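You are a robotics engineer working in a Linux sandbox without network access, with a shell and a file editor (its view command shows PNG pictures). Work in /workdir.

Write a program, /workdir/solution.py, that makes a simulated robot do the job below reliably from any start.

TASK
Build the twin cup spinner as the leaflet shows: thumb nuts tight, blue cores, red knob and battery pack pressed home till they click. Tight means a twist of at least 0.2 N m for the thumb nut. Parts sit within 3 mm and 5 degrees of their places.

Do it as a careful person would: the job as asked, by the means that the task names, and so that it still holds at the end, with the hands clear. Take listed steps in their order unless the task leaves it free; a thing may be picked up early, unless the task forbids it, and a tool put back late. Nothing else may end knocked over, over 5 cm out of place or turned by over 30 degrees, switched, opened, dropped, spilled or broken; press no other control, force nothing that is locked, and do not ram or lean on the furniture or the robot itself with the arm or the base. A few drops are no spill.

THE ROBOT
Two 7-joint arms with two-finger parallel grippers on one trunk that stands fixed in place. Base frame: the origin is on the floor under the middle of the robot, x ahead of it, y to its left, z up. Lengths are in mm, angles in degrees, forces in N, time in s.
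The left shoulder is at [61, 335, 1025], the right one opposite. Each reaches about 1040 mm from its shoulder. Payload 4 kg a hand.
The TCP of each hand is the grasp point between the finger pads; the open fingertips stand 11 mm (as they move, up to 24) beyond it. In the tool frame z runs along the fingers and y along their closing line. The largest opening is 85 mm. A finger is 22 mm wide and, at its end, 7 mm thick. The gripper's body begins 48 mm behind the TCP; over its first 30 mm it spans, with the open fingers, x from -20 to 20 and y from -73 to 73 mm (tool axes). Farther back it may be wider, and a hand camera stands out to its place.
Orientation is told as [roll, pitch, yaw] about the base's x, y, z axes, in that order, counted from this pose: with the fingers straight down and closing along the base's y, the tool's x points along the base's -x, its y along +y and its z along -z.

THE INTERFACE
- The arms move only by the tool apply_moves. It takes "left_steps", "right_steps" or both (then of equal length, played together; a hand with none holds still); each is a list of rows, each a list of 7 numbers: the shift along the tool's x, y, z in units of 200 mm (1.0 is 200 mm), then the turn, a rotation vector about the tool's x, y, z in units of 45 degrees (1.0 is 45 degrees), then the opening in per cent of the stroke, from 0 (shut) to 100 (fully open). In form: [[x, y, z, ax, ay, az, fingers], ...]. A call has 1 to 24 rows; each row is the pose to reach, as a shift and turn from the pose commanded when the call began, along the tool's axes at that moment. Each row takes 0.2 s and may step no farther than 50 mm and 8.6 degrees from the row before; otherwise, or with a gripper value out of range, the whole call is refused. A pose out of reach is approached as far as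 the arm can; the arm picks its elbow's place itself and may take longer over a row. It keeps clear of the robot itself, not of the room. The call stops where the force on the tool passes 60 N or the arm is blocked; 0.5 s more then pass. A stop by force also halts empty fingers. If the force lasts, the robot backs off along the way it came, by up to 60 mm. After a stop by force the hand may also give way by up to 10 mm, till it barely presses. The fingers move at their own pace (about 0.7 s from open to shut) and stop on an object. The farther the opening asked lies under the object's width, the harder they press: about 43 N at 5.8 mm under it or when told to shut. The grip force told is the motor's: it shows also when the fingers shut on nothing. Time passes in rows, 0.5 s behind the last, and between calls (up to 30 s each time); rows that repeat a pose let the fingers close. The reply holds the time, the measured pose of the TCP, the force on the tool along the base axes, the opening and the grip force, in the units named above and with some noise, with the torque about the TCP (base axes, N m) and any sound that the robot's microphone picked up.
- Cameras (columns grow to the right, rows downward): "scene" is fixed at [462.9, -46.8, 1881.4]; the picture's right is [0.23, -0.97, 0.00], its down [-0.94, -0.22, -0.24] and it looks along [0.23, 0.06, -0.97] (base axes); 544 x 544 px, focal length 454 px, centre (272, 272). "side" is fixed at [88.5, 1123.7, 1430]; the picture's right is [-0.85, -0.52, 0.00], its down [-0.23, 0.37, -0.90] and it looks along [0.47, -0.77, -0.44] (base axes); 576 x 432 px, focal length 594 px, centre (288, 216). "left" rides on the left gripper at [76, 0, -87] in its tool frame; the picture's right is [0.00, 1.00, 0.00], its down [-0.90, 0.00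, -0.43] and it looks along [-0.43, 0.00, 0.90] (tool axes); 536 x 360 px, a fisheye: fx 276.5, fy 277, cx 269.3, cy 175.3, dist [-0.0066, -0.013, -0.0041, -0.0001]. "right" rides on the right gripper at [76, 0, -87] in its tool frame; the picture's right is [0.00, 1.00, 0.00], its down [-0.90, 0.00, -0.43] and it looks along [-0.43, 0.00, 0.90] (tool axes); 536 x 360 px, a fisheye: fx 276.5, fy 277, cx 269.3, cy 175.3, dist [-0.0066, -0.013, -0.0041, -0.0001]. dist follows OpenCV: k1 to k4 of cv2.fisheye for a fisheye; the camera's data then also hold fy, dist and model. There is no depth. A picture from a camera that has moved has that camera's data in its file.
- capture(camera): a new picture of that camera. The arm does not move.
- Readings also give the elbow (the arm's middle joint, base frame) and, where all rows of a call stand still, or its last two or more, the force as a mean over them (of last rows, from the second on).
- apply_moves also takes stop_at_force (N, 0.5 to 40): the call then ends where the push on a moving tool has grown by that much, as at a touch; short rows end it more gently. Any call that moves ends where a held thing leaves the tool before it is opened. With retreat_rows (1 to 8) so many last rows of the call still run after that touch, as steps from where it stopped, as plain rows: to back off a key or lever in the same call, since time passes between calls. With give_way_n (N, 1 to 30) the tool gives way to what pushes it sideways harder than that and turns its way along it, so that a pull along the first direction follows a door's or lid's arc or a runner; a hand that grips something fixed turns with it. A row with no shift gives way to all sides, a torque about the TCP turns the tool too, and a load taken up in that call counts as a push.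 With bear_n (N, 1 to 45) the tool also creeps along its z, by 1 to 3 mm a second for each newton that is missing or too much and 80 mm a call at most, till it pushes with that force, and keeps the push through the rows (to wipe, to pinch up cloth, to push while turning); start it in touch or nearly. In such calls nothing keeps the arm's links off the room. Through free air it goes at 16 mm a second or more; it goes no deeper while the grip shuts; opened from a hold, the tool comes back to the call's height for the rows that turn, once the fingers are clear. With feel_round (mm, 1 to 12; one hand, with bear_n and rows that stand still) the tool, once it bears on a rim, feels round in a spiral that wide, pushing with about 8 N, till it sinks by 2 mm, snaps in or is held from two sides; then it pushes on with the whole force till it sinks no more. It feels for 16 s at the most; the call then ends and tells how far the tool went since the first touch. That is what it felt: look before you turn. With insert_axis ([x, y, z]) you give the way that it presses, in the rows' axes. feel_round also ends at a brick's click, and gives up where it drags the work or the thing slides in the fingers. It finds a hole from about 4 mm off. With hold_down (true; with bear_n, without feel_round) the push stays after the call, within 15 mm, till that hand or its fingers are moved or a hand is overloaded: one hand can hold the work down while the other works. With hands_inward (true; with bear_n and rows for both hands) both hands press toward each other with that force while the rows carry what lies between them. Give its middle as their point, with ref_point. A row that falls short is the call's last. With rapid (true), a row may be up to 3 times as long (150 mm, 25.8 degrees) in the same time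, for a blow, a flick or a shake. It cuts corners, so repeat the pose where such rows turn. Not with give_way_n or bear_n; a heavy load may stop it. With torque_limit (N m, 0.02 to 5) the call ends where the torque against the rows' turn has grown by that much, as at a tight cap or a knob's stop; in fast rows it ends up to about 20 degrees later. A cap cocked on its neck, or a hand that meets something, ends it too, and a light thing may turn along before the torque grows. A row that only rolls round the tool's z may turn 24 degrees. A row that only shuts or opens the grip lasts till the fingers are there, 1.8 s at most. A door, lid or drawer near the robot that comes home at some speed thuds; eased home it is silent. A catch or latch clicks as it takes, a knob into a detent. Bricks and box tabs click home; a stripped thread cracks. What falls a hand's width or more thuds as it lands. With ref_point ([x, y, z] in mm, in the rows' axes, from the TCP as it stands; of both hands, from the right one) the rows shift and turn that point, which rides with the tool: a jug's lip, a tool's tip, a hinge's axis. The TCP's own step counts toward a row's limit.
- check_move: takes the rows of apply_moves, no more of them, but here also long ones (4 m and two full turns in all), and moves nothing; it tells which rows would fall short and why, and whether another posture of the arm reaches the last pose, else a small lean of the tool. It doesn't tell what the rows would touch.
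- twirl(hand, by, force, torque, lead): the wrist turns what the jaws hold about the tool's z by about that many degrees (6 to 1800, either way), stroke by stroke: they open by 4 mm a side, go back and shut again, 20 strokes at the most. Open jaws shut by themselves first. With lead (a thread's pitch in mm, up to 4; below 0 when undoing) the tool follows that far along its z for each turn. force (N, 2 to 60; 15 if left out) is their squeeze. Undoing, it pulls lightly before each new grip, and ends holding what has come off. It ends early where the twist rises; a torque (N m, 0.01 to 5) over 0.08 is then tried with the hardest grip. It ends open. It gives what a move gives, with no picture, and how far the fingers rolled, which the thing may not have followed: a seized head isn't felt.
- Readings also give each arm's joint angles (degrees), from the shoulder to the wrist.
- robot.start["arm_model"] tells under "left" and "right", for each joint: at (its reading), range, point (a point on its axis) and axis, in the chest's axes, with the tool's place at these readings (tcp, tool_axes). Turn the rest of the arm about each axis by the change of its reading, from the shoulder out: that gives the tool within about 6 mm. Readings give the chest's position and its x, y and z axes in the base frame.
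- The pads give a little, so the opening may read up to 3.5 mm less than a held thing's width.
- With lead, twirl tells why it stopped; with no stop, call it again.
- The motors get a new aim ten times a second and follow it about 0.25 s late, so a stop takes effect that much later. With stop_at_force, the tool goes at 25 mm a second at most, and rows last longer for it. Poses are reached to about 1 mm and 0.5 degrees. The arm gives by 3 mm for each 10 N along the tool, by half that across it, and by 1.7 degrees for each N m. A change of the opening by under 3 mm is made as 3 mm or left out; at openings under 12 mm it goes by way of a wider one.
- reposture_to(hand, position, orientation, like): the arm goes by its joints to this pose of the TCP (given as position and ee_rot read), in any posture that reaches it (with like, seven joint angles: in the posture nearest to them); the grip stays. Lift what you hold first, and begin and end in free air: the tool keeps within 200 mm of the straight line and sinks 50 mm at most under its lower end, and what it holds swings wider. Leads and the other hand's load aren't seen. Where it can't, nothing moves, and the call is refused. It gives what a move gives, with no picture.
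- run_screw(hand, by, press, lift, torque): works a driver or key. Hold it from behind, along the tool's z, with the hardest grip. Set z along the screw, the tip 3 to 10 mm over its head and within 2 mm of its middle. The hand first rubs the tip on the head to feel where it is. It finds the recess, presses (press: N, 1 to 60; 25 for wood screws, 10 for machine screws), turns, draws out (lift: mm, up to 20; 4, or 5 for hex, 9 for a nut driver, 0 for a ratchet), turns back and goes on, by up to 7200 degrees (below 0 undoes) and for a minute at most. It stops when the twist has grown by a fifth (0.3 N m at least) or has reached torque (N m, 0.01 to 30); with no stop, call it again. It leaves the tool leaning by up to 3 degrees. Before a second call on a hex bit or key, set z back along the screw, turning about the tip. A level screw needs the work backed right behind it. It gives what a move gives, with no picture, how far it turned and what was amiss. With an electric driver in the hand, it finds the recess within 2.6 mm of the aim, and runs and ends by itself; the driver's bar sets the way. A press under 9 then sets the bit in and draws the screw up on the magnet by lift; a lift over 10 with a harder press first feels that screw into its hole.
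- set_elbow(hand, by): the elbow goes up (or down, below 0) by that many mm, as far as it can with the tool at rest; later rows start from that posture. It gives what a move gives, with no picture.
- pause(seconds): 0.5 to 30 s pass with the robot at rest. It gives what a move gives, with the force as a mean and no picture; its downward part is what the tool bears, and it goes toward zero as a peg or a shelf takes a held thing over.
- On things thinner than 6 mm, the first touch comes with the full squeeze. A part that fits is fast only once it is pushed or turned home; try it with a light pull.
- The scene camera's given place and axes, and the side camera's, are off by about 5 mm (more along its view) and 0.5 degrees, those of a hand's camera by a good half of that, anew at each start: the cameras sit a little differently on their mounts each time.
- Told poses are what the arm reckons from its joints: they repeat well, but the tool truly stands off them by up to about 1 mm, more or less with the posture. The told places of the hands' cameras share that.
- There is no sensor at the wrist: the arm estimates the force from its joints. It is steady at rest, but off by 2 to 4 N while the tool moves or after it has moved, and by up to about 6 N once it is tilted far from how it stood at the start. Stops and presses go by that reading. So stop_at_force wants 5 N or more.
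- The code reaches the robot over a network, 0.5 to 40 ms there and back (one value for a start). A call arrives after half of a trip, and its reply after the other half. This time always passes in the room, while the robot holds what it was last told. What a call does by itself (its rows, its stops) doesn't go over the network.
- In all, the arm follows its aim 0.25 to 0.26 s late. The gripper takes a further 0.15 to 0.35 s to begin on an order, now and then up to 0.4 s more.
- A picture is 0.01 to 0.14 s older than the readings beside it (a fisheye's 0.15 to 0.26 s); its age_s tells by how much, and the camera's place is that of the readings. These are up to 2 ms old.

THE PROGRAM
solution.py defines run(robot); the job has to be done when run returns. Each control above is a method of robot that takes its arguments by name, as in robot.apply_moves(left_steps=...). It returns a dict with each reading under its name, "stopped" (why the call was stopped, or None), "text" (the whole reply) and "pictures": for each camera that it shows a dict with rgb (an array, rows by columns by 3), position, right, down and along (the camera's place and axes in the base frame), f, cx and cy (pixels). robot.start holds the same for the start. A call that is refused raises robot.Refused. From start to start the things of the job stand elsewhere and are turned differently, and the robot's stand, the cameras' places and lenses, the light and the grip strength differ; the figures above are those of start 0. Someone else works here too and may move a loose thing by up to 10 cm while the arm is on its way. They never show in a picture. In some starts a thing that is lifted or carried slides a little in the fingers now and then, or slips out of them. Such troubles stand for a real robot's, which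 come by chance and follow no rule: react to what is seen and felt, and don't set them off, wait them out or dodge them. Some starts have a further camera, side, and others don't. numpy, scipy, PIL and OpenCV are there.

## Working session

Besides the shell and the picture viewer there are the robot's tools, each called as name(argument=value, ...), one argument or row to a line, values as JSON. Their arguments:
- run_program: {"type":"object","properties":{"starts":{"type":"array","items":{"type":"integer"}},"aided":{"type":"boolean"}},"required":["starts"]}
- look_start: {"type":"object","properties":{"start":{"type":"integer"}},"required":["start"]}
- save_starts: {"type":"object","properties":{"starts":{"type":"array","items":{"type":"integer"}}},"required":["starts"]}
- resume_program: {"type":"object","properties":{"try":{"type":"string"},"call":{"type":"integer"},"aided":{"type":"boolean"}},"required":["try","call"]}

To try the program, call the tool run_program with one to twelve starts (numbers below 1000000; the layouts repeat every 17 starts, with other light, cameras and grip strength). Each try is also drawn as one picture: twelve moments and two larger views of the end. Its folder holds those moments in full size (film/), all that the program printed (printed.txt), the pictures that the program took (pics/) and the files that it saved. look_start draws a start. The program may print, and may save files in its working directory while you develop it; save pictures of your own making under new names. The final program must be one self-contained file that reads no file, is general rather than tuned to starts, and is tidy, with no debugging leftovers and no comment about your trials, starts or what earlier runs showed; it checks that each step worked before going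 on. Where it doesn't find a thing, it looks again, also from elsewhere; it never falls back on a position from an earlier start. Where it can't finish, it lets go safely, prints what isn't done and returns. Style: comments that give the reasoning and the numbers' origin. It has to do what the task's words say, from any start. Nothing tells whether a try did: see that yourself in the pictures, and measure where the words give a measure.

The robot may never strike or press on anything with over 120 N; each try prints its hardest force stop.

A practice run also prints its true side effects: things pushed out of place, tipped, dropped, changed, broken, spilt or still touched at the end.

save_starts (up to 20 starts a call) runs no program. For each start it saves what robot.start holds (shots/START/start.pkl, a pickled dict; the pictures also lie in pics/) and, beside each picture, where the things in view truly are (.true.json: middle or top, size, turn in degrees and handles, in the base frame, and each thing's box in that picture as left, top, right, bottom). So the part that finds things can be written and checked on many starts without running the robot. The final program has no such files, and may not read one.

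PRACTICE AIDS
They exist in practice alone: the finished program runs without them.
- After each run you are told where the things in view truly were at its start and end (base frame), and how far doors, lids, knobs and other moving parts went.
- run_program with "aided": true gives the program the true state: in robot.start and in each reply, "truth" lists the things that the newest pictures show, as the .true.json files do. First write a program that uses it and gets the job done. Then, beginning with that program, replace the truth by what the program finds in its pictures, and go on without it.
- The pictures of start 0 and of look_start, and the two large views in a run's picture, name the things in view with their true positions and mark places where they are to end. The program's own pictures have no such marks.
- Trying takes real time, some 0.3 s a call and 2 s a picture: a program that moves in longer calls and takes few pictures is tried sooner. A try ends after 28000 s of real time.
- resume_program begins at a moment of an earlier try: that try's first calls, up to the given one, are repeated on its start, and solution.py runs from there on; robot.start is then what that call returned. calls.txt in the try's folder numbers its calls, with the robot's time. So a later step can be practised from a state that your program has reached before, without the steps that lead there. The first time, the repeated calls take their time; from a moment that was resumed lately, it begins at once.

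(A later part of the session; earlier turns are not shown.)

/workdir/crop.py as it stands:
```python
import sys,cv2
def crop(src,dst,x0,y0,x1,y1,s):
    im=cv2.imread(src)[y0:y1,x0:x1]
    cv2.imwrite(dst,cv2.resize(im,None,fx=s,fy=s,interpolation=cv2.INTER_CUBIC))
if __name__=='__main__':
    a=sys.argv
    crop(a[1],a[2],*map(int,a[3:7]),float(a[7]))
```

View /workdir/v/a.png

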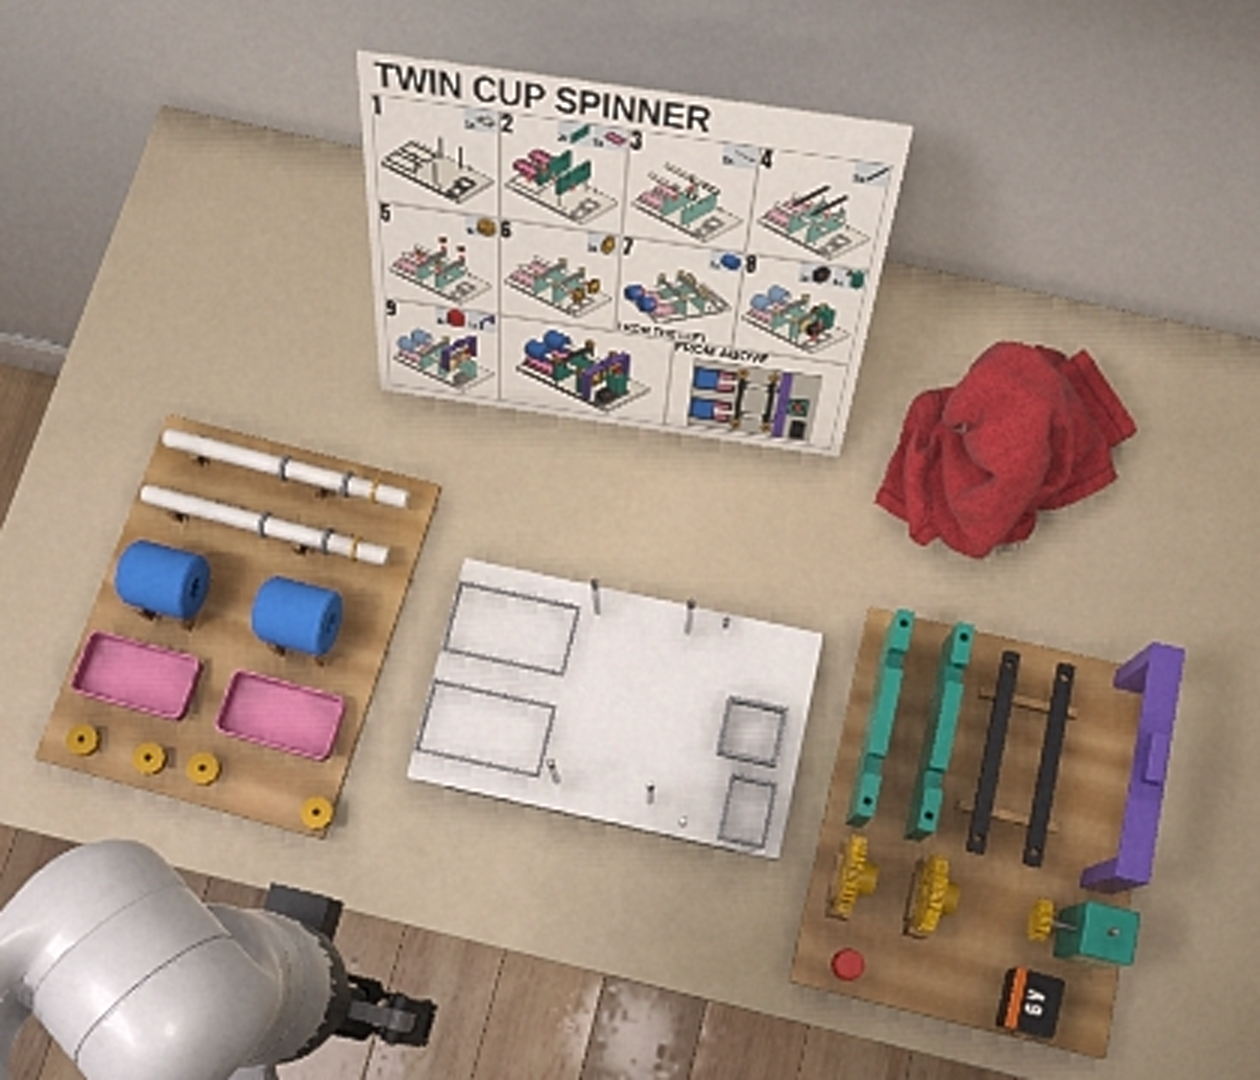

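View /workdir/v/b.png

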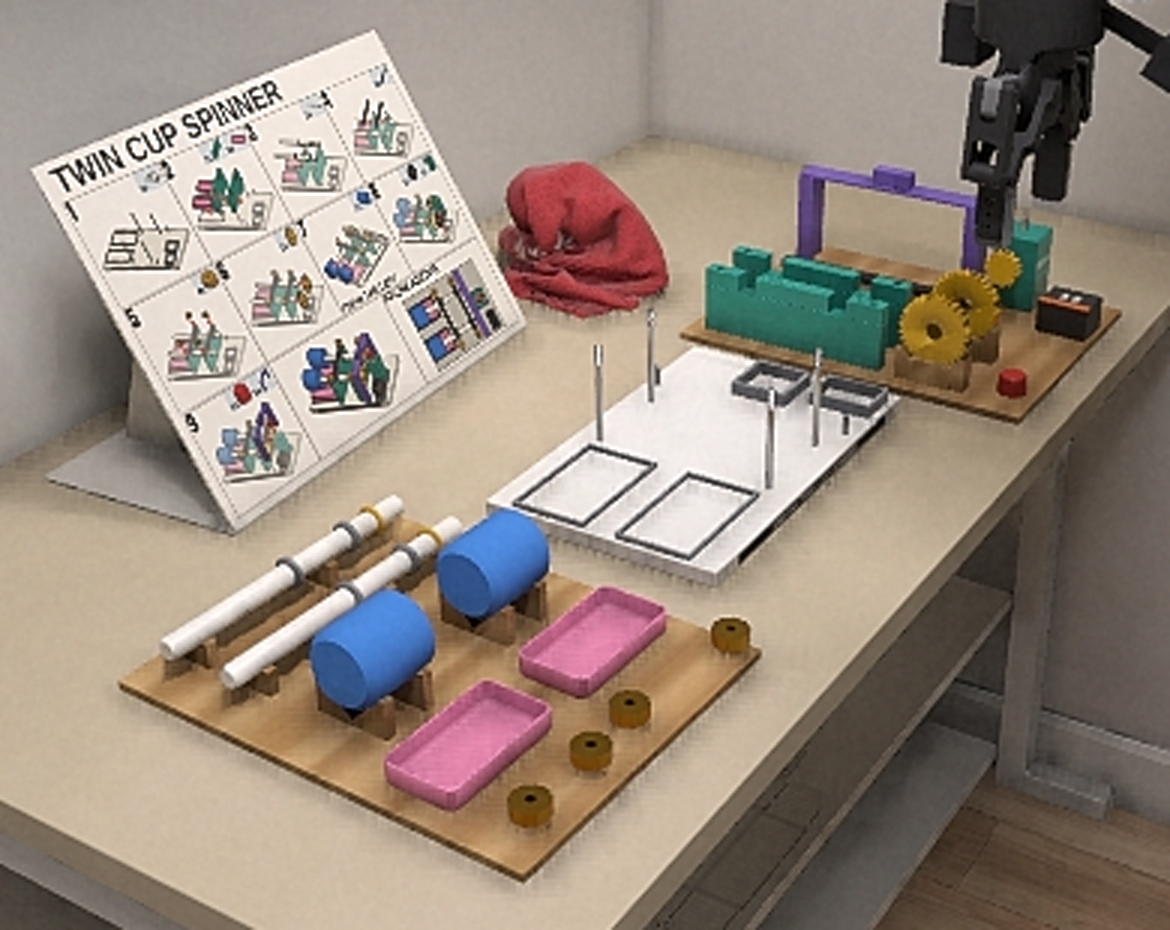

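View /workdir/v/c.png

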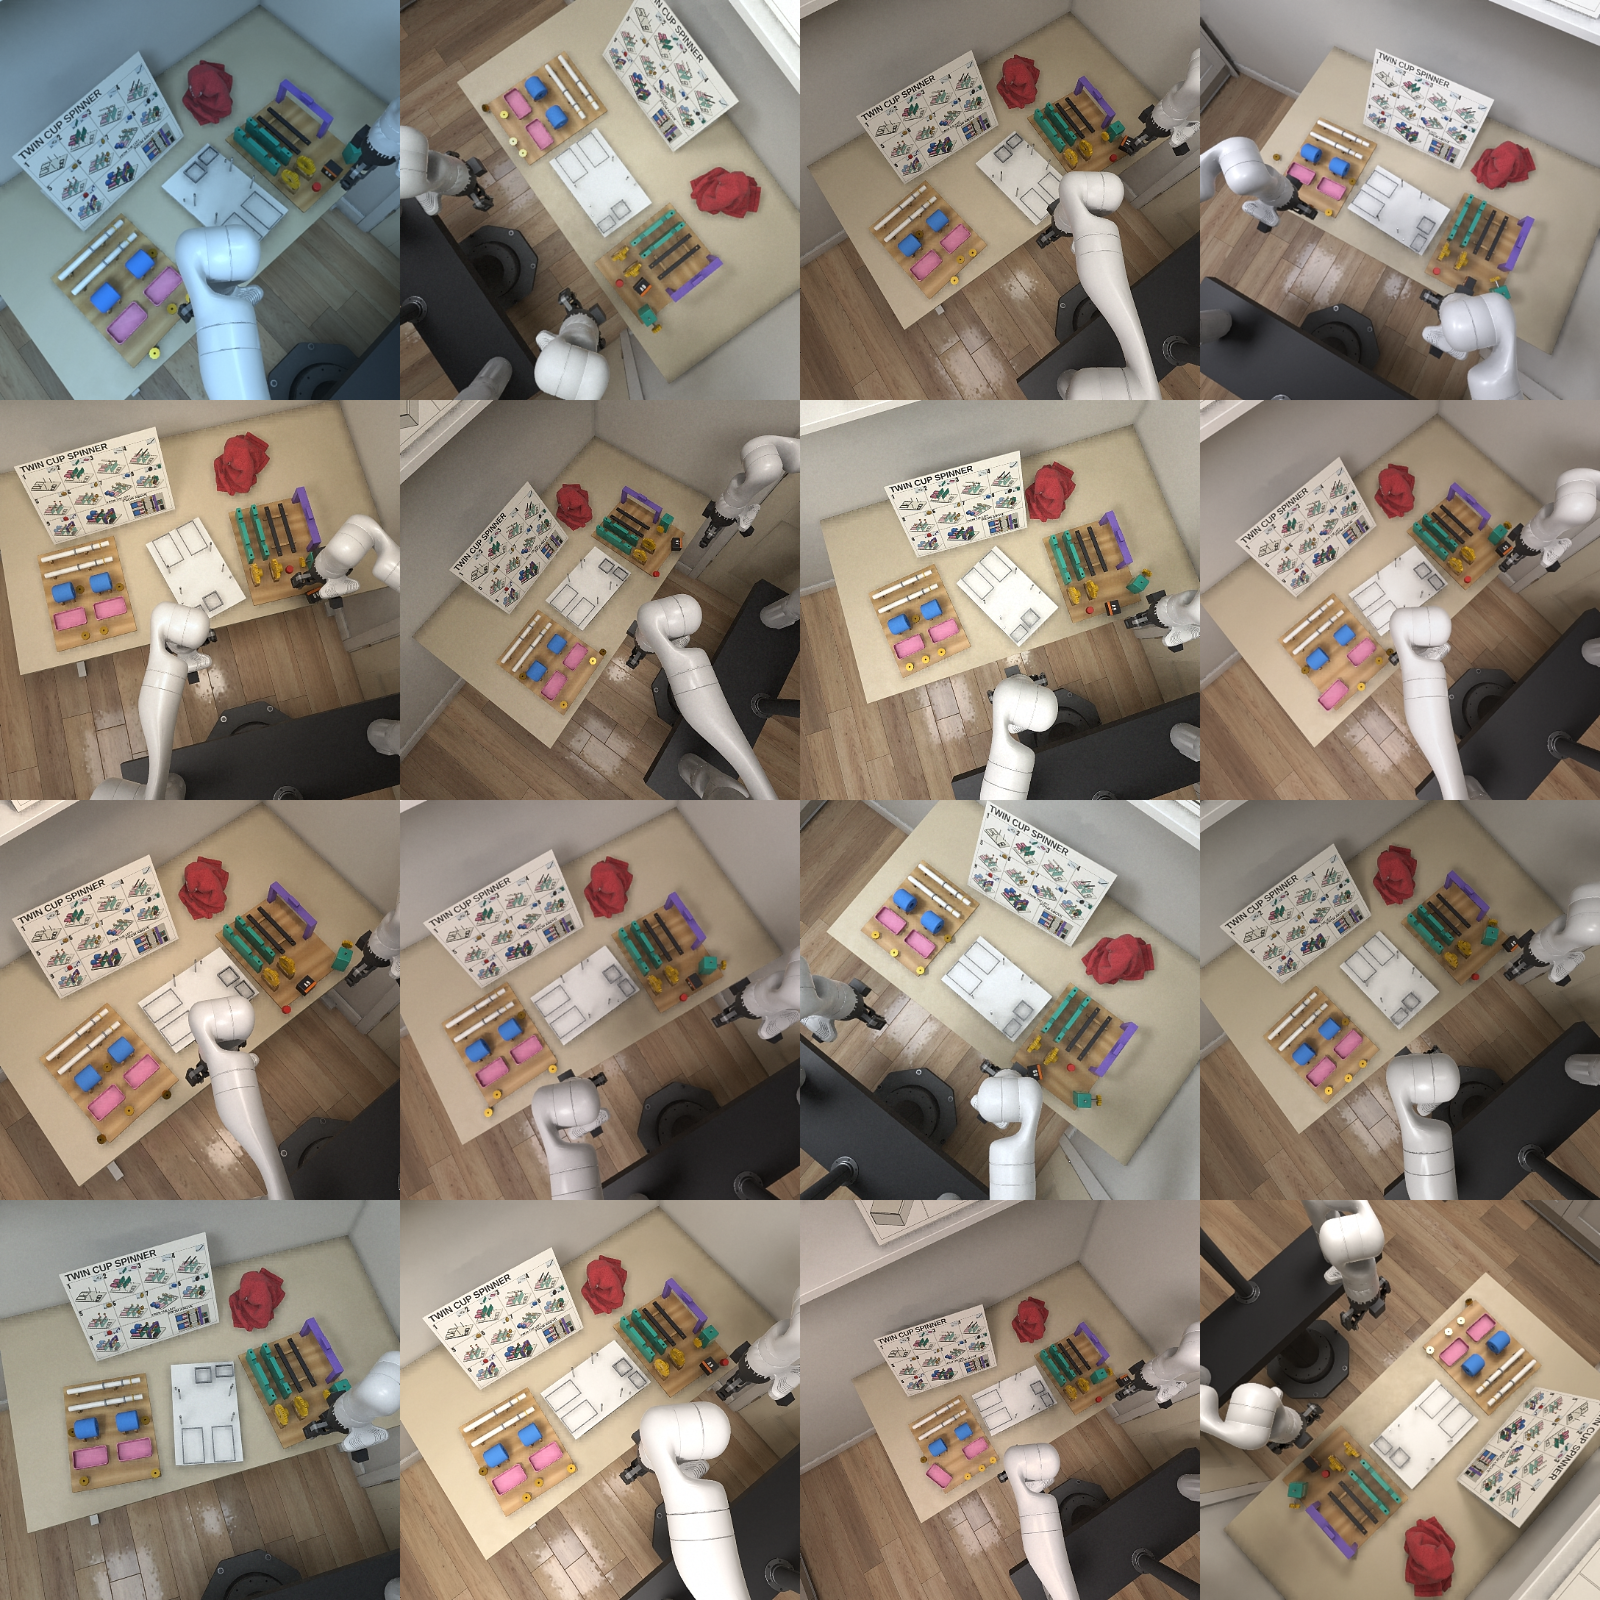

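```bash
cd /workdir; cat > truth.py <<'E'
import json,glob
def truth(i):
    out=[];
    for f in glob.glob(f'/workdir/shots/{i}/pics/*.true.json'):
        for t in json.load(open(f))['things']:
            if not any(o['name']==t['name'] and o['centre']==t['centre'] for o in out): out.append(t)
    return sorted(out,key=lambda t:(t['name'],t['centre']))
E
python3 - <<'E'
from truth import *
import pickle
for i in range(17):
    s=pickle.load(open(f'shots/{i}/start.pkl','rb'))
    print('==',i,list(s['pictures']),s['left_position'],s['right_position'],s['left_ee_rot'],s['right_ee_rot'],s['chest position'])
    print('; '.join(f"{t['name'].split()[-1]} {[int(c) for c in t['centre']]} {t['yaw']:.0f}" + (f" t{t['tilt']}" if t['tilt'] else '') for t in truth(i)))
names={}
for i in range(17):
    for t in truth(i): names.setdefault(t['name'],set()).add(tuple(t['size']))
print(names)
E
```

```text
== 0 ['scene', 'right', 'left', 'side'] [436.0, 146.3, 1049.3] [414.2, -200.2, 1093.9] [0.0, 0.0, 0.0] [0.0, 0.0, -0.1] [0.1, -0.2, 1024.5]
block [752, -227, 778] -90; block [752, -177, 778] -90; core [721, 317, 792] 112 t90; core [725, 437, 792] 114 t90; bar [752, -324, 762] -90; bar [752, -277, 762] -90; guard [754, -382, 801] -90; pan [641, 314, 757] -92; pan [645, 444, 757] -92; base [718, 40, 790] -89; motor [617, -361, 791] -90; nut [581, 471, 755] -92; arbor [798, 374, 771] -111 t90; arbor [853, 372, 771] -111 t90; gear [617, -249, 796] 92 t90; gear [617, -184, 796] 92 t90
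== 1 ['scene', 'right', 'left', 'side'] [511.5, 182.3, 1048.8] [487.6, -238.9, 1045.5] [-0.1, 0.0, -0.1] [-0.1, 0.0, 0.0] [-0.2, 0.1, 1024.8]
block [762, -286, 778] -89; block [762, -236, 778] -89; core [713, 356, 792] 170 t90; core [723, 237, 792] 169 t90; bar [763, -383, 762] -89; bar [763, -336, 762] -89; guard [766, -441, 801] -89; pan [633, 355, 757] -85; pan [644, 225, 757] -85; base [722, -71, 790] 5; motor [557, -462, 791] 60; nut [583, 246, 755] -82; arbor [793, 302, 771] -112 t90; arbor [848, 307, 771] -109 t90; gear [627, -309, 796] 93 t90; gear [627, -245, 796] 94 t90
== 2 ['scene', 'right', 'left', 'side'] [443.2, 122.5, 1103.3] [471.8, -269.8, 1091.1] [0.0, 0.0, 0.0] [0.1, -0.1, 0.0] [0.1, 0.1, 1024.7]
block [752, -237, 778] -87; block [755, -287, 778] -87; core [708, 245, 792] 137 t90; core [708, 365, 792] 144 t90; bar [758, -337, 762] -87; bar [760, -383, 762] -87; guard [765, -441, 801] -87; pan [628, 240, 757] -90; pan [628, 370, 757] -90; base [702, -13, 790] -89; motor [575, -471, 791] 90; nut [530, 425, 751] -131 t42; arbor [783, 305, 771] -114 t90; arbor [838, 305, 771] -111 t90; gear [618, -251, 796] 96 t90; gear [621, -316, 796] 96 t90
== 3 ['scene', 'right', 'left', 'side'] [438.0, 141.9, 1046.0] [497.7, -218.6, 1026.2] [0.0, 0.0, -0.1] [0.0, -0.1, -0.1] [0.2, -0.0, 1024.9]
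block [772, -188, 778] -94; block [775, -138, 778] -94; core [707, 503, 792] 179 t90; core [724, 384, 792] 7 t90; bar [766, -285, 762] -94; bar [769, -238, 762] -94; guard [765, -343, 801] -94; pan [627, 497, 757] -82; pan [645, 368, 757] -82; base [690, 35, 790] 7; motor [629, -313, 791] -94; nut [730, 460, 755] 22; arbor [790, 454, 771] -110 t90; arbor [844, 462, 771] -107 t90; gear [636, -202, 796] 89 t90; gear [640, -137, 796] 89 t90
== 4 ['scene', 'right', 'left', 'side'] [507.6, 194.0, 1040.8] [466.1, -279.8, 1088.6] [0.0, -0.1, 0.0] [0.0, -0.1, -0.1] [0.1, -0.1, 1024.8]
block [763, -280, 778] -90; block [763, -230, 778] -90; core [720, 362, 792] -173 t90; core [723, 242, 792] -173 t90; bar [763, -377, 762] -90; bar [763, -330, 762] -90; guard [765, -435, 801] -90; pan [640, 365, 757] -89; pan [644, 235, 757] -89; base [695, -20, 790] -95; motor [603, -442, 791] -134; nut [546, 269, 751] -123 t44; arbor [797, 304, 771] -115 t90; arbor [852, 306, 771] -112 t90; gear [628, -302, 796] 93 t90; gear [628, -237, 796] 93 t90
== 5 ['scene', 'right', 'left', 'side'] [421.1, 185.5, 1098.1] [511.7, -182.9, 1043.4] [0.0, 0.0, 0.0] [0.0, 0.0, 0.0] [0.1, -0.1, 1025.0]
block [763, -130, 778] -90; block [763, -80, 778] -90; core [713, 522, 792] 0 t90; core [717, 402, 792] 115 t90; bar [763, -227, 762] -90; bar [763, -180, 762] -90; guard [765, -285, 801] -90; pan [633, 525, 757] -88; pan [637, 395, 757] -88; base [693, 102, 790] -165; motor [628, -264, 791] -90; nut [721, 477, 755] -148; arbor [790, 465, 771] -113 t90; arbor [845, 466, 771] -111 t90; gear [628, -152, 796] 95 t90; gear [628, -87, 796] 95 t90
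== 6 ['scene', 'right', 'left', 'side'] [438.1, 138.2, 1083.3] [451.9, -302.2, 1040.4] [-0.1, 0.0, -0.1] [0.0, 0.0, -0.1] [0.2, 0.0, 1024.9]
block [769, -285, 778] -92; block [771, -235, 778] -92; core [695, 259, 792] 177 t90; core [696, 379, 792] 179 t90; bar [766, -382, 762] -92; bar [767, -335, 762] -92; guard [766, -440, 801] -92; pan [615, 254, 757] -90; pan [616, 384, 757] -90; base [740, -9, 790] -94; motor [630, -414, 791] -92; nut [733, 426, 755] -177; arbor [770, 319, 771] -120 t90; arbor [825, 319, 771] -117 t90; gear [633, -302, 796] 92 t90; gear [636, -237, 796] 92 t90
== 7 ['scene', 'right', 'left', 'side'] [432.2, 156.3, 1066.3] [490.0, -236.6, 1023.6] [0.0, -0.1, 0.0] [0.0, -0.1, -0.2] [0.2, -0.0, 1024.9]
block [763, -180, 778] -90; block [763, -130, 778] -90; core [720, 472, 792] 118 t90; core [734, 353, 792] 117 t90; bar [763, -277, 762] -90; bar [763, -230, 762] -90; guard [765, -335, 801] -90; pan [640, 467, 757] -83; pan [655, 338, 757] -83; base [706, 86, 790] -154; motor [604, -369, 791] 124; nut [572, 485, 755] -83; arbor [801, 421, 771] -106 t90; arbor [856, 427, 771] -106 t90; gear [628, -202, 796] 93 t90; gear [628, -137, 796] 93 t90
== 8 ['scene', 'right', 'left', 'side'] [516.5, 168.7, 1020.7] [497.1, -219.7, 1027.3] [0.0, 0.0, 0.0] [0.1, -0.1, 0.0] [0.1, -0.1, 1024.8]
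block [764, -225, 778] -90; block [764, -175, 778] -90; core [708, 295, 792] 136 t90; core [708, 415, 792] 155 t90; bar [764, -322, 762] -90; bar [764, -275, 762] -90; guard [766, -380, 801] -90; pan [583, 456, 757] 93; pan [628, 290, 757] -90; base [711, 35, 790] -94; motor [607, -399, 791] 89; nut [560, 216, 749] -145 t16; arbor [783, 355, 771] -120 t90; arbor [838, 355, 771] -117 t90; gear [629, -247, 796] 92 t90; gear [629, -182, 796] 93 t90
== 9 ['scene', 'right', 'left', 'side'] [466.5, 279.1, 1102.0] [429.4, -165.0, 1057.3] [0.0, -0.2, 0.0] [0.0, 0.0, 0.0] [-0.2, 0.0, 1024.7]
block [763, -130, 778] -90; block [763, -80, 778] -90; core [715, 530, 792] -175 t90; core [725, 410, 792] -174 t90; bar [763, -227, 762] -90; bar [763, -180, 762] -90; guard [765, -285, 801] -90; pan [634, 528, 757] -85; pan [645, 398, 757] -85; base [724, 125, 790] -91; motor [548, -310, 791] 120; nut [561, 594, 751] 96 t41; arbor [794, 476, 771] -112 t90; arbor [849, 481, 771] -109 t90; gear [628, -152, 796] 94 t90; gear [628, -87, 796] 94 t90
== 10 ['scene', 'right', 'left', 'side'] [462.0, 286.5, 1022.4] [438.4, -139.7, 1058.3] [0.0, 0.0, 0.0] [0.2, 0.0, 0.0] [-0.2, -0.0, 1024.6]
block [763, -130, 778] -90; block [763, -80, 778] -90; core [729, 525, 792] 178 t90; core [737, 405, 792] 176 t90; bar [763, -227, 762] -90; bar [763, -180, 762] -90; guard [765, -285, 801] -90; pan [649, 525, 757] -86; pan [658, 395, 757] -86; base [725, 134, 790] -84; motor [585, -283, 791] 57; nut [544, 594, 747] -41; arbor [808, 470, 771] -115 t90; arbor [863, 474, 771] -113 t90; gear [628, -152, 796] 93 t90; gear [628, -87, 796] 93 t90
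== 11 ['scene', 'right', 'left', 'side'] [431.2, 159.7, 1084.7] [499.8, -214.3, 1023.0] [0.0, 0.0, 0.0] [0.0, 0.0, 0.0] [-0.0, 0.1, 1024.9]
block [763, -280, 778] -90; block [763, -230, 778] -90; core [740, 278, 792] 117 t90; core [743, 398, 792] 120 t90; bar [763, -377, 762] -90; bar [763, -330, 762] -90; guard [765, -435, 801] -90; pan [660, 274, 757] -91; pan [663, 404, 757] -91; base [700, -22, 790] -93; motor [592, -464, 791] 126; nut [733, 212, 755] 58; arbor [817, 336, 771] -114 t90; arbor [872, 335, 771] -112 t90; gear [628, -302, 796] 93 t90; gear [628, -237, 796] 93 t90
== 12 ['scene', 'right', 'left', 'side'] [443.9, 120.0, 1107.4] [469.5, -273.1, 1073.8] [-0.1, 0.0, 0.0] [0.1, 0.0, 0.0] [-0.0, -0.2, 1024.8]
block [767, -215, 778] -87; block [770, -265, 778] -87; core [695, 380, 792] 124 t90; core [709, 261, 792] 123 t90; bar [772, -315, 762] -87; bar [774, -362, 762] -87; guard [779, -420, 801] -87; pan [615, 376, 757] -84; pan [630, 247, 757] -84; base [724, -13, 790] -176; motor [622, -402, 791] 129; nut [548, 393, 755] -84; arbor [777, 329, 771] -103 t90; arbor [831, 335, 771] -103 t90; gear [633, -229, 796] 98 t90; gear [636, -294, 796] 98 t90
== 13 ['scene', 'right', 'left', 'side'] [320.1, 562.1, 1059.1] [503.8, -204.5, 1027.6] [0.0, 0.0, 0.0] [0.0, -0.1, 0.0] [0.2, 0.0, 1024.8]
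block [752, -156, 778] -83; block [758, -206, 778] -83; core [723, 266, 792] 117 t90; core [735, 386, 792] 119 t90; bar [764, -256, 762] -83; bar [769, -302, 762] -83; guard [778, -360, 801] -83; pan [643, 269, 757] -96; pan [656, 398, 757] -96; base [700, 34, 790] -12; motor [640, -355, 791] -83; nut [594, 430, 755] -96; arbor [804, 319, 771] -117 t90; arbor [859, 313, 771] -117 t90; gear [618, -180, 796] 99 t90; gear [626, -244, 796] 99 t90
== 14 ['scene', 'right', 'left', 'side'] [431.1, 157.2, 1117.5] [442.6, -123.3, 1086.2] [0.0, -0.1, 0.0] [0.0, 0.0, 0.0] [-0.0, 0.1, 1024.9]
block [771, -181, 778] -92; block [773, -131, 778] -92; core [719, 346, 792] 111 t90; core [728, 466, 792] 115 t90; bar [768, -278, 762] -92; bar [770, -231, 762] -92; guard [768, -336, 801] -92; pan [638, 348, 757] -95; pan [649, 477, 757] -95; base [727, 81, 790] -89; motor [632, -310, 791] -92; nut [585, 410, 755] -110; arbor [798, 400, 771] -119 t90; arbor [853, 396, 771] -116 t90; gear [636, -198, 796] 92 t90; gear [638, -133, 796] 92 t90
== 15 ['scene', 'right', 'left', 'side'] [488.2, 237.4, 1046.0] [506.5, -196.7, 1053.6] [0.0, 0.0, 0.0] [0.0, 0.0, 0.0] [0.1, -0.0, 1024.8]
block [763, -180, 778] -90; block [763, -130, 778] -90; core [716, 463, 792] 168 t90; core [718, 343, 792] 165 t90; bar [763, -277, 762] -90; bar [763, -230, 762] -90; guard [765, -335, 801] -90; pan [618, 517, 757] -158; pan [638, 337, 757] -89; base [735, 85, 790] -94; motor [623, -293, 791] 78; nut [709, 542, 749] 58 t16; arbor [792, 404, 771] -116 t90; arbor [847, 405, 771] -113 t90; gear [628, -202, 796] 94 t90; gear [628, -137, 796] 94 t90
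== 16 ['scene', 'right', 'left', 'side'] [427.4, 168.2, 1067.8] [521.0, -155.1, 1038.4] [0.0, 0.0, 0.0] [0.0, -0.1, -0.2] [0.1, -0.1, 1024.8]
block [749, -176, 778] -92; block [751, -126, 778] -92; core [705, 357, 792] 176 t90; core [711, 477, 792] -4 t90; bar [746, -273, 762] -92; bar [748, -226, 762] -92; guard [747, -331, 801] -92; pan [625, 356, 757] -93; pan [632, 486, 757] -93; base [745, 83, 790] -91; motor [595, -340, 791] 129; nut [537, 530, 751] -90 t43; arbor [783, 413, 771] -118 t90; arbor [838, 410, 771] -115 t90; gear [614, -194, 796] 91 t90; gear [616, -129, 796] 91 t90
{'bearing block': {(14.0, 176.0, 61.0)}, 'blue cup core': {(56.0, 56.0, 60.0)}, 'clamp bar': {(14.0, 176.0, 8.0)}, 'gear guard': {(26.0, 192.0, 106.0)}, 'pink drip pan': {(100.0, 56.0, 18.0)}, 'spinner base': {(320.0, 200.0, 101.0)}, 'spinner motor': {(74.0, 42.0, 86.0)}, 'thumb nut': {(26.0, 26.0, 14.0)}, 'white arbor': {(24.0, 24.0, 223.0)}, 'yellow gear': {(62.0, 62.0, 24.0)}}
```

look_start(
  start=2,
)

```text
time: 0.0
left_position: [443.2, 122.5, 1103.3]
left_ee_rot: [0.0, 0.0, 0.0]
left_wrist_force: [0.0, 0.0, 0.0]
left_wrist_torque: [0.0, 0.0, 0.0]
left_gripper_width: 85.1
left_grasp_force: 0.0
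left_joint angles: [8.3, 19.3, -29.7, 75.1, 9.4, 87.9, 143.2]
left_elbow: [196.1, 316.9, 1422.8]
right_position: [471.8, -269.8, 1091.1]
right_ee_rot: [0.1, -0.1, 0.0]
right_wrist_force: [0.0, 0.0, 0.0]
right_wrist_torque: [0.0, 0.0, 0.0]
right_gripper_width: 85.1
right_grasp_force: 0.0
right_joint angles: [-36.0, 30.1, -74.8, 80.1, 29.0, 91.0, 144.0]
right_elbow: [221.1, -458.9, 1392.2]
chest position: [0.1, 0.1, 1024.7]
chest axes: [[1.0, 0.0, 0.0], [0.0, 1.0, 0.0], [0.0, 0.0, 1.0]]
pictures: runs/002_start2/pics/000_scene.png, runs/002_start2/pics/000_right.png, runs/002_start2/pics/000_left.png, runs/002_start2/pics/000_side.png
```

View /workdir/runs/002_start2/pics/000_side.png

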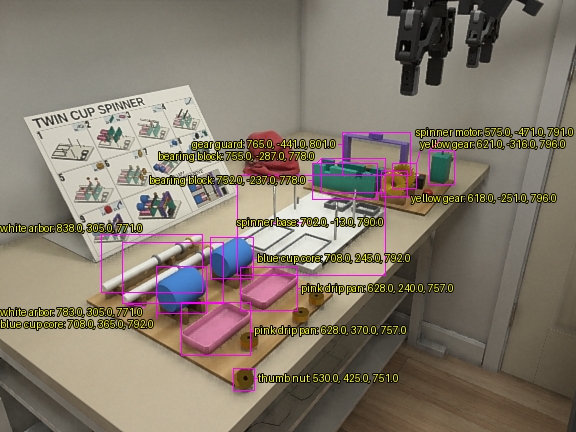

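```bash
cd /workdir; ls -R runs; python3 crop.py shots/2/pics/000_scene.png v/a.png 60 40 480 480 3
```

```text
runs:
002_start2

runs/002_start2:
pics

runs/002_start2/pics:
000_left.json
000_left.png
000_right.json
000_right.png
000_scene.json
000_scene.png
000_side.json
000_side.png
```

View /workdir/v/a.png

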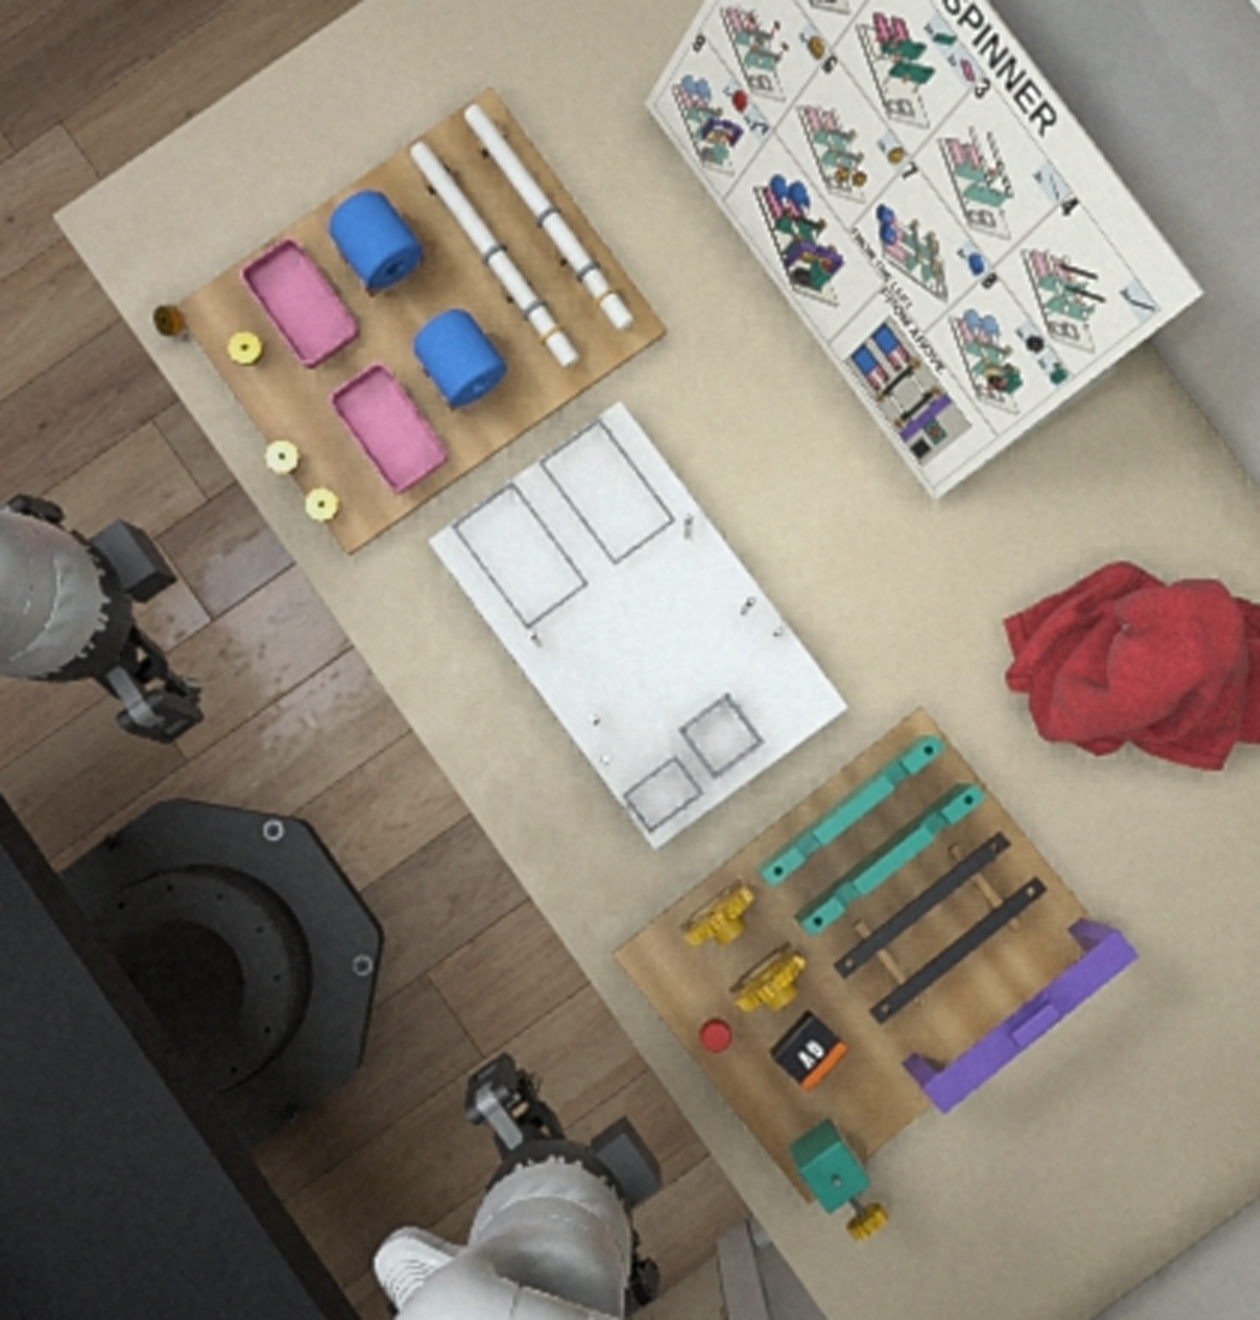

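```bash
cd /workdir; cat > geo.py <<'E'
import numpy as np, pickle, json, cv2
from scipy.spatial.transform import Rotation as Rot
def loadpic(path):
    d=json.load(open(path.replace('.png','.json')))
    d={k:(np.array(v) if isinstance(v,list) else v) for k,v in d.items()}
    d['rgb']=cv2.imread(path)[:,:,::-1].copy()
    return d
def camR(c): return np.array([c['right'],c['down'],c['along']],float)
def project(c,P):
    P=np.asarray(P,float); q=(P-c['position'])@camR(c).T
    if c.get('model')=='fisheye':
        r=np.hypot(q[...,0],q[...,1]); th=np.arctan2(r,q[...,2]); k=c['dist']
        td=th*(1+k[0]*th**2+k[1]*th**4+k[2]*th**6+k[3]*th**8); s=td/np.maximum(r,1e-9)
        return np.stack([c['cx']+c['f']*q[...,0]*s,c['cy']+c['fy']*q[...,1]*s],-1)
    return np.stack([c['cx']+c['f']*q[...,0]/q[...,2],c['cy']+c['f']*q[...,1]/q[...,2]],-1)
def ray(c,uv):
    uv=np.asarray(uv,float); x=(uv[...,0]-c['cx'])/c['f']; y=(uv[...,1]-c['cy'])/c.get('fy',c['f'])
    if c.get('model')=='fisheye':
        td=np.hypot(x,y); th=td.copy(); k=c['dist']
        for _ in range(10): th=td/(1+k[0]*th**2+k[1]*th**4+k[2]*th**6+k[3]*th**8)
        s=np.sin(th)/np.maximum(td,1e-9); q=np.stack([x*s,y*s,np.cos(th)],-1)
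    else:
        q=np.stack([x,y,np.ones_like(x)],-1); q/=np.linalg.norm(q,axis=-1,keepdims=True)
    return q@camR(c)
def onz(c,uv,z):
    d=ray(c,uv); return c['position']+d*((z-c['position'][2])/d[...,2])[...,None]
def tri(obs):
    A=np.zeros((3,3));b=np.zeros(3)
    for c,uv in obs:
        d=ray(c,uv);M=np.eye(3)-np.outer(d,d);A+=M;b+=M@c['position']
    return np.linalg.solve(A,b)
E
python3 - <<'E'
from geo import *
sc=loadpic('shots/0/pics/000_scene.png');sd=loadpic('shots/0/pics/000_side.png')
A=lambda x,y:(60+x/3,40+y/3);B=lambda x,y:(70+x/3,90+y/3)
for a,b in [((358,50),(32,167)),((912,127),(375,30)),((838,456),(527,325)),((381,388),(235,528))]:
    print(tri([(sc,A(*a)),(sd,B(*b))]).round())
for a,b in [((165,413),(120,686)),((38,758),(525,880)),((326,838),(760,655)),((793,978),(1018,420)),((1104,1055),(1120,312))]:
    print(tri([(sc,A(*a)),(sd,B(*b))]).round())
E
```

```text
[1109.  320. 1007.]
[1137.  -96. 1010.]
[ 990. -109.  747.]
[961. 309. 747.]
[891. 492. 743.]
[562. 501. 739.]
[553. 242. 741.]
[ 529. -164.  747.]
[ 527. -419.  750.]
```

```bash
cd /workdir; cat > lib0.py <<'E'
import numpy as np, cv2, pickle
from scipy.spatial.transform import Rotation as Rot
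R0=np.diag([-1.,1.,-1.])
def rpy(r,p,y): return Rot.from_euler('xyz',[r,p,y],degrees=True).as_matrix()@R0
class Arm:
    def __init__(s,robot,name):
        s.r=robot;s.n=name;s.read(robot.start);s.cp=s.p.copy();s.cR=s.R.copy();s.g=100
    def read(s,o):
        s.o=o;s.p=np.array(o[s.n+'_position'],float);s.R=rpy(*o[s.n+'_ee_rot']);s.F=np.array(o[s.n+'_wrist_force']);s.w=o[s.n+'_gripper_width']
    def rows(s,p,R,g,step=45,ast=8,n=None):
        d=s.cR.T@(p-s.cp);rv=Rot.from_matrix(s.cR.T@R).as_rotvec(degrees=True)
        n=n or max(1,int(np.ceil(max(np.linalg.norm(d)/step,np.linalg.norm(rv)/ast))))
        return [[*(d*k/n/200),*(rv*k/n/45),g] for k in range(1,n+1)]
    def go(s,p=None,R=None,g=None,step=45,ast=8,hold=1,**kw):
        p=s.cp if p is None else np.array(p,float);R=s.cR if R is None else R;g=s.g if g is None else g
        while True:
            rows=s.rows(p,R,g,step,ast);last=len(rows)+hold<=24
            rows=rows+[rows[-1]]*hold if last else rows[:min(24,len(rows)-1)]
            o=s.r.apply_moves(**{s.n+'_steps':[[float(v) for v in r] for r in rows]},**kw);s.read(o);s.g=g
            r=np.array(rows[-1]);s.cp=s.cp+s.cR@r[:3]*200;s.cR=s.cR@Rot.from_rotvec(r[3:6]*45,degrees=True).as_matrix()
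            if o['stopped']:
                print('stopped',o['stopped']);s.cp=s.p.copy();s.cR=s.R.copy();return o
            if last: return o
CP=np.array([76.,0,-87]);CA=np.array([-0.43,0,0.903])
def cam_pose(R,target,dist): return np.array(target)-R@CA*dist-R@CP
E
cat lib0.py > solution.py; cat >> solution.py <<'E'
def run(robot):
    L=Arm(robot,'left');Rr=Arm(robot,'right')
    R=rpy(0,-35,4)
    c=np.array([1050,105,877.]);up=np.array([148,11,260.])/299;lf=np.array([-0.068,0.998,0])
    o=L.go(cam_pose(R,c,330),R)
    print(o['text'],o['pictures'].keys())
    o=robot.capture(camera='left');print(o['text'],o['pictures'].keys())
    for v in (65,-15,-95):
        for u in (150,50,-50,-150):
            L.go(cam_pose(R,c+up*(v-12)+lf*u,165),R);print(v,u,L.p,L.cp)
            robot.capture(camera='left')
    L.go([600,300,1050],rpy(0,0,0))
E
```

```text
(no output)
```

run_program(
  starts=[0],
  aided=true,
)

```text
start 0: the program ran to its end; ended at 26 s after 27 calls; force stops 0; side effects: none; picture: runs/003_start0/film.png
truly, at the start (base frame, mm): spinner base middle [718.0, 40.0, 790.0], turned -89.0 degrees; pink drip pan middle [645.0, 444.0, 757.0], turned -92.0 degrees; bearing block middle [752.0, -177.0, 778.0], turned -90.0 degrees; clamp bar middle [752.0, -277.0, 762.0], turned -90.0 degrees; white arbor middle [798.0, 374.0, 771.0], turned -111.0 degrees; yellow gear middle [617.0, -184.0, 796.0], turned 92.0 degrees; pink drip pan middle [641.0, 314.0, 757.0], turned -92.0 degrees; bearing block middle [752.0, -227.0, 778.0], turned -90.0 degrees; clamp bar middle [752.0, -324.0, 762.0], turned -90.0 degrees; white arbor middle [853.0, 372.0, 771.0], turned -111.0 degrees; yellow gear middle [617.0, -249.0, 796.0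], turned 92.0 degrees; spinner motor middle [617.0, -361.0, 791.0], turned -90.0 degrees; gear guard middle [754.0, -382.0, 801.0], turned -90.0 degrees; blue cup core middle [725.0, 437.0, 792.0], turned 114.0 degrees; blue cup core middle [721.0, 317.0, 792.0], turned 112.0 degrees; thumb nut middle [581.0, 471.0, 755.0], turned -92.0 degrees
truly, at the end (base frame, mm): spinner base middle [718.0, 40.0, 790.0], turned -89.0 degrees; pink drip pan middle [645.0, 444.0, 757.0], turned -92.0 degrees; bearing block middle [752.0, -177.0, 778.0], turned -90.0 degrees; clamp bar middle [752.0, -277.0, 762.0], turned -90.0 degrees; white arbor middle [798.0, 374.0, 771.0], turned -111.0 degrees; yellow gear middle [617.0, -184.0, 796.0], turned 92.0 degrees; pink drip pan middle [641.0, 314.0, 757.0], turned -92.0 degrees; bearing block middle [752.0, -227.0, 778.0], turned -90.0 degrees; clamp bar middle [752.0, -324.0, 762.0], turned -90.0 degrees; white arbor middle [853.0, 372.0, 771.0], turned -111.0 degrees; yellow gear middle [617.0, -249.0, 796.0], turned 92.0 degrees; spinner motor middle [617.0, -361.0, 791.0], turned -90.0 degrees; gear guard middle [754.0, -382.0, 801.0], turned -90.0 degrees; blue cup core middle [725.0, 437.0, 792.0], turned 114.0 degrees; blue cup core middle [721.0, 317.0, 792.0], turned 112.0 degrees; thumb nut middle [581.0, 471.0, 755.0], turned -92.0 degrees
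time: 3.0
left_position: [875.3, 92.5, 1011.8]
left_ee_rot: [-0.2, -34.9, 4.2]
left_wrist_force: [0.8, 3.3, -0.6]
left_wrist_torque: [-0.33, 0.12, -0.22]
left_gripper_width: 85.1
left_grasp_force: 0.2
left_joint angles: [19.4, 63.7, -13.7, 17.3, 28.7, 68.5, 150.7]
left_elbow: [417.3, 210.0, 1212.9]
right_position: [414.2, -200.2, 1094.0]
right_ee_rot: [0.0, 0.0, -0.1]
right_wrist_force: [-0.1, -0.6, -0.4]
right_wrist_torque: [-0.04, -0.03, 0.02]
right_gripper_width: 85.1
right_grasp_force: 0.1
right_joint angles: [-30.4, 21.5, -72.0, 86.4, 20.5, 86.8, 138.3]
right_elbow: [183.0, -413.7, 1418.2]
left joints allow a turn about the tool's z of: [20.0, -330.0]
chest position: [0.1, -0.2, 1024.5]
chest axes: [[1.0, 0.0, 0.0], [0.0, 1.0, 0.0], [0.0, 0.0, 1.0]] dict_keys([])
taken dict_keys(['left'])
65 150 [ 899.5  120.  1005.4] [1034.68850315  254.45793416  976.76684851]
65 50 [ 898.7  109.7 1004.6] [1041.48850315  154.65793416  976.76684851]
65 -50 [ 897.5   99.1 1003.9] [1048.28850315   54.85793416  976.76684851]
65 -150 [ 896.1   89.1 1003.1] [1055.08850315  -44.94206584  976.76684851]
-15 150 [840.1 385.5 929.8] [995.08984094 251.51479035 907.20163112]
-15 50 [846.7 285.5 931. ] [1001.88984094  151.71479035  907.20163112]
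-15 -50 [852.2 185.8 932.2] [1008.68984094   51.91479035  907.20163112]
-15 -150 [858.3  85.4 932.8] [1015.48984094  -47.88520965  907.20163112]
-95 150 [802.8 381.9 859.5] [955.49117874 248.57164654 837.63641373]
-95 50 [809.  281.8 860.9] [962.29117874 148.77164654 837.63641373]
-95 -50 [814.8 182.6 860.8] [969.09117874  48.97164654 837.63641373]
-95 -150 [821.2  82.5 862.7] [975.89117874 -50.82835346 837.63641373]
```

```bash
cd /workdir; ls runs/003_start0 runs/003_start0/*; cat runs/003_start0/calls.txt | head -8 | cut -c1-300
```

```text
runs/003_start0/calls.txt
runs/003_start0/film.png
runs/003_start0/printed.txt
runs/003_start0/solution.py

runs/003_start0:
calls.txt
film
film.png
pics
printed.txt
solution.py

runs/003_start0/film:
00_0s.png
01_0s.png
02_6s.png
03_6s.png
04_11s.png
05_11s.png
06_18s.png
07_18s.png
08_26s.png
09_26s.png
10_26s.png
11_26s.png

runs/003_start0/pics:
000_left.json
000_left.png
000_right.json
000_right.png
000_scene.json
000_scene.png
000_side.json
000_side.png
002_left.json
002_left.png
004_left.json
004_left.png
007_left.json
007_left.png
009_left.json
009_left.png
011_left.json
011_left.png
014_left.json
014_left.png
016_left.json
016_left.png
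018_left.json
018_left.png
020_left.json
020_left.png
023_left.json
023_left.png
025_left.json
025_left.png
027_left.json
027_left.png
029_left.json
029_left.png
1 3.0 s apply_moves
2 3.0 s capture
3 4.8 s apply_moves
4 4.8 s capture
5 6.0 s apply_moves
6 6.0 s capture
7 7.2 s apply_moves
8 7.2 s capture
```

```bash
cd /workdir; cat > sheet.py <<'E'
import sys,cv2,numpy as np
def sheet(files,dst,cols=2,s=1.5,box=None):
    ims=[]
    for f in files:
        im=cv2.imread(f)
        if box: im=im[box[1]:box[3],box[0]:box[2]]
        im=cv2.resize(im,None,fx=s,fy=s,interpolation=cv2.INTER_CUBIC)
        cv2.putText(im,f.split('/')[-1],(5,18),0,0.6,(0,255,255),2);ims.append(im)
    h=max(i.shape[0] for i in ims);w=max(i.shape[1] for i in ims)
    ims=[np.pad(i,((0,h-i.shape[0]),(0,w-i.shape[1]),(0,0))) for i in ims]
    while len(ims)%cols: ims.append(ims[0]*0)
    cv2.imwrite(dst,np.vstack([np.hstack(ims[i:i+cols]) for i in range(0,len(ims),cols)]))
if __name__=='__main__':
    a=sys.argv;sheet(a[4:],a[1],int(a[2]),float(a[3]))
E
P=runs/003_start0/pics; python3 sheet.py v/a.png 2 1.8 $P/002_left.png $P/014_left.png $P/018_left.png $P/029_left.png
```

```text
(no output)
```

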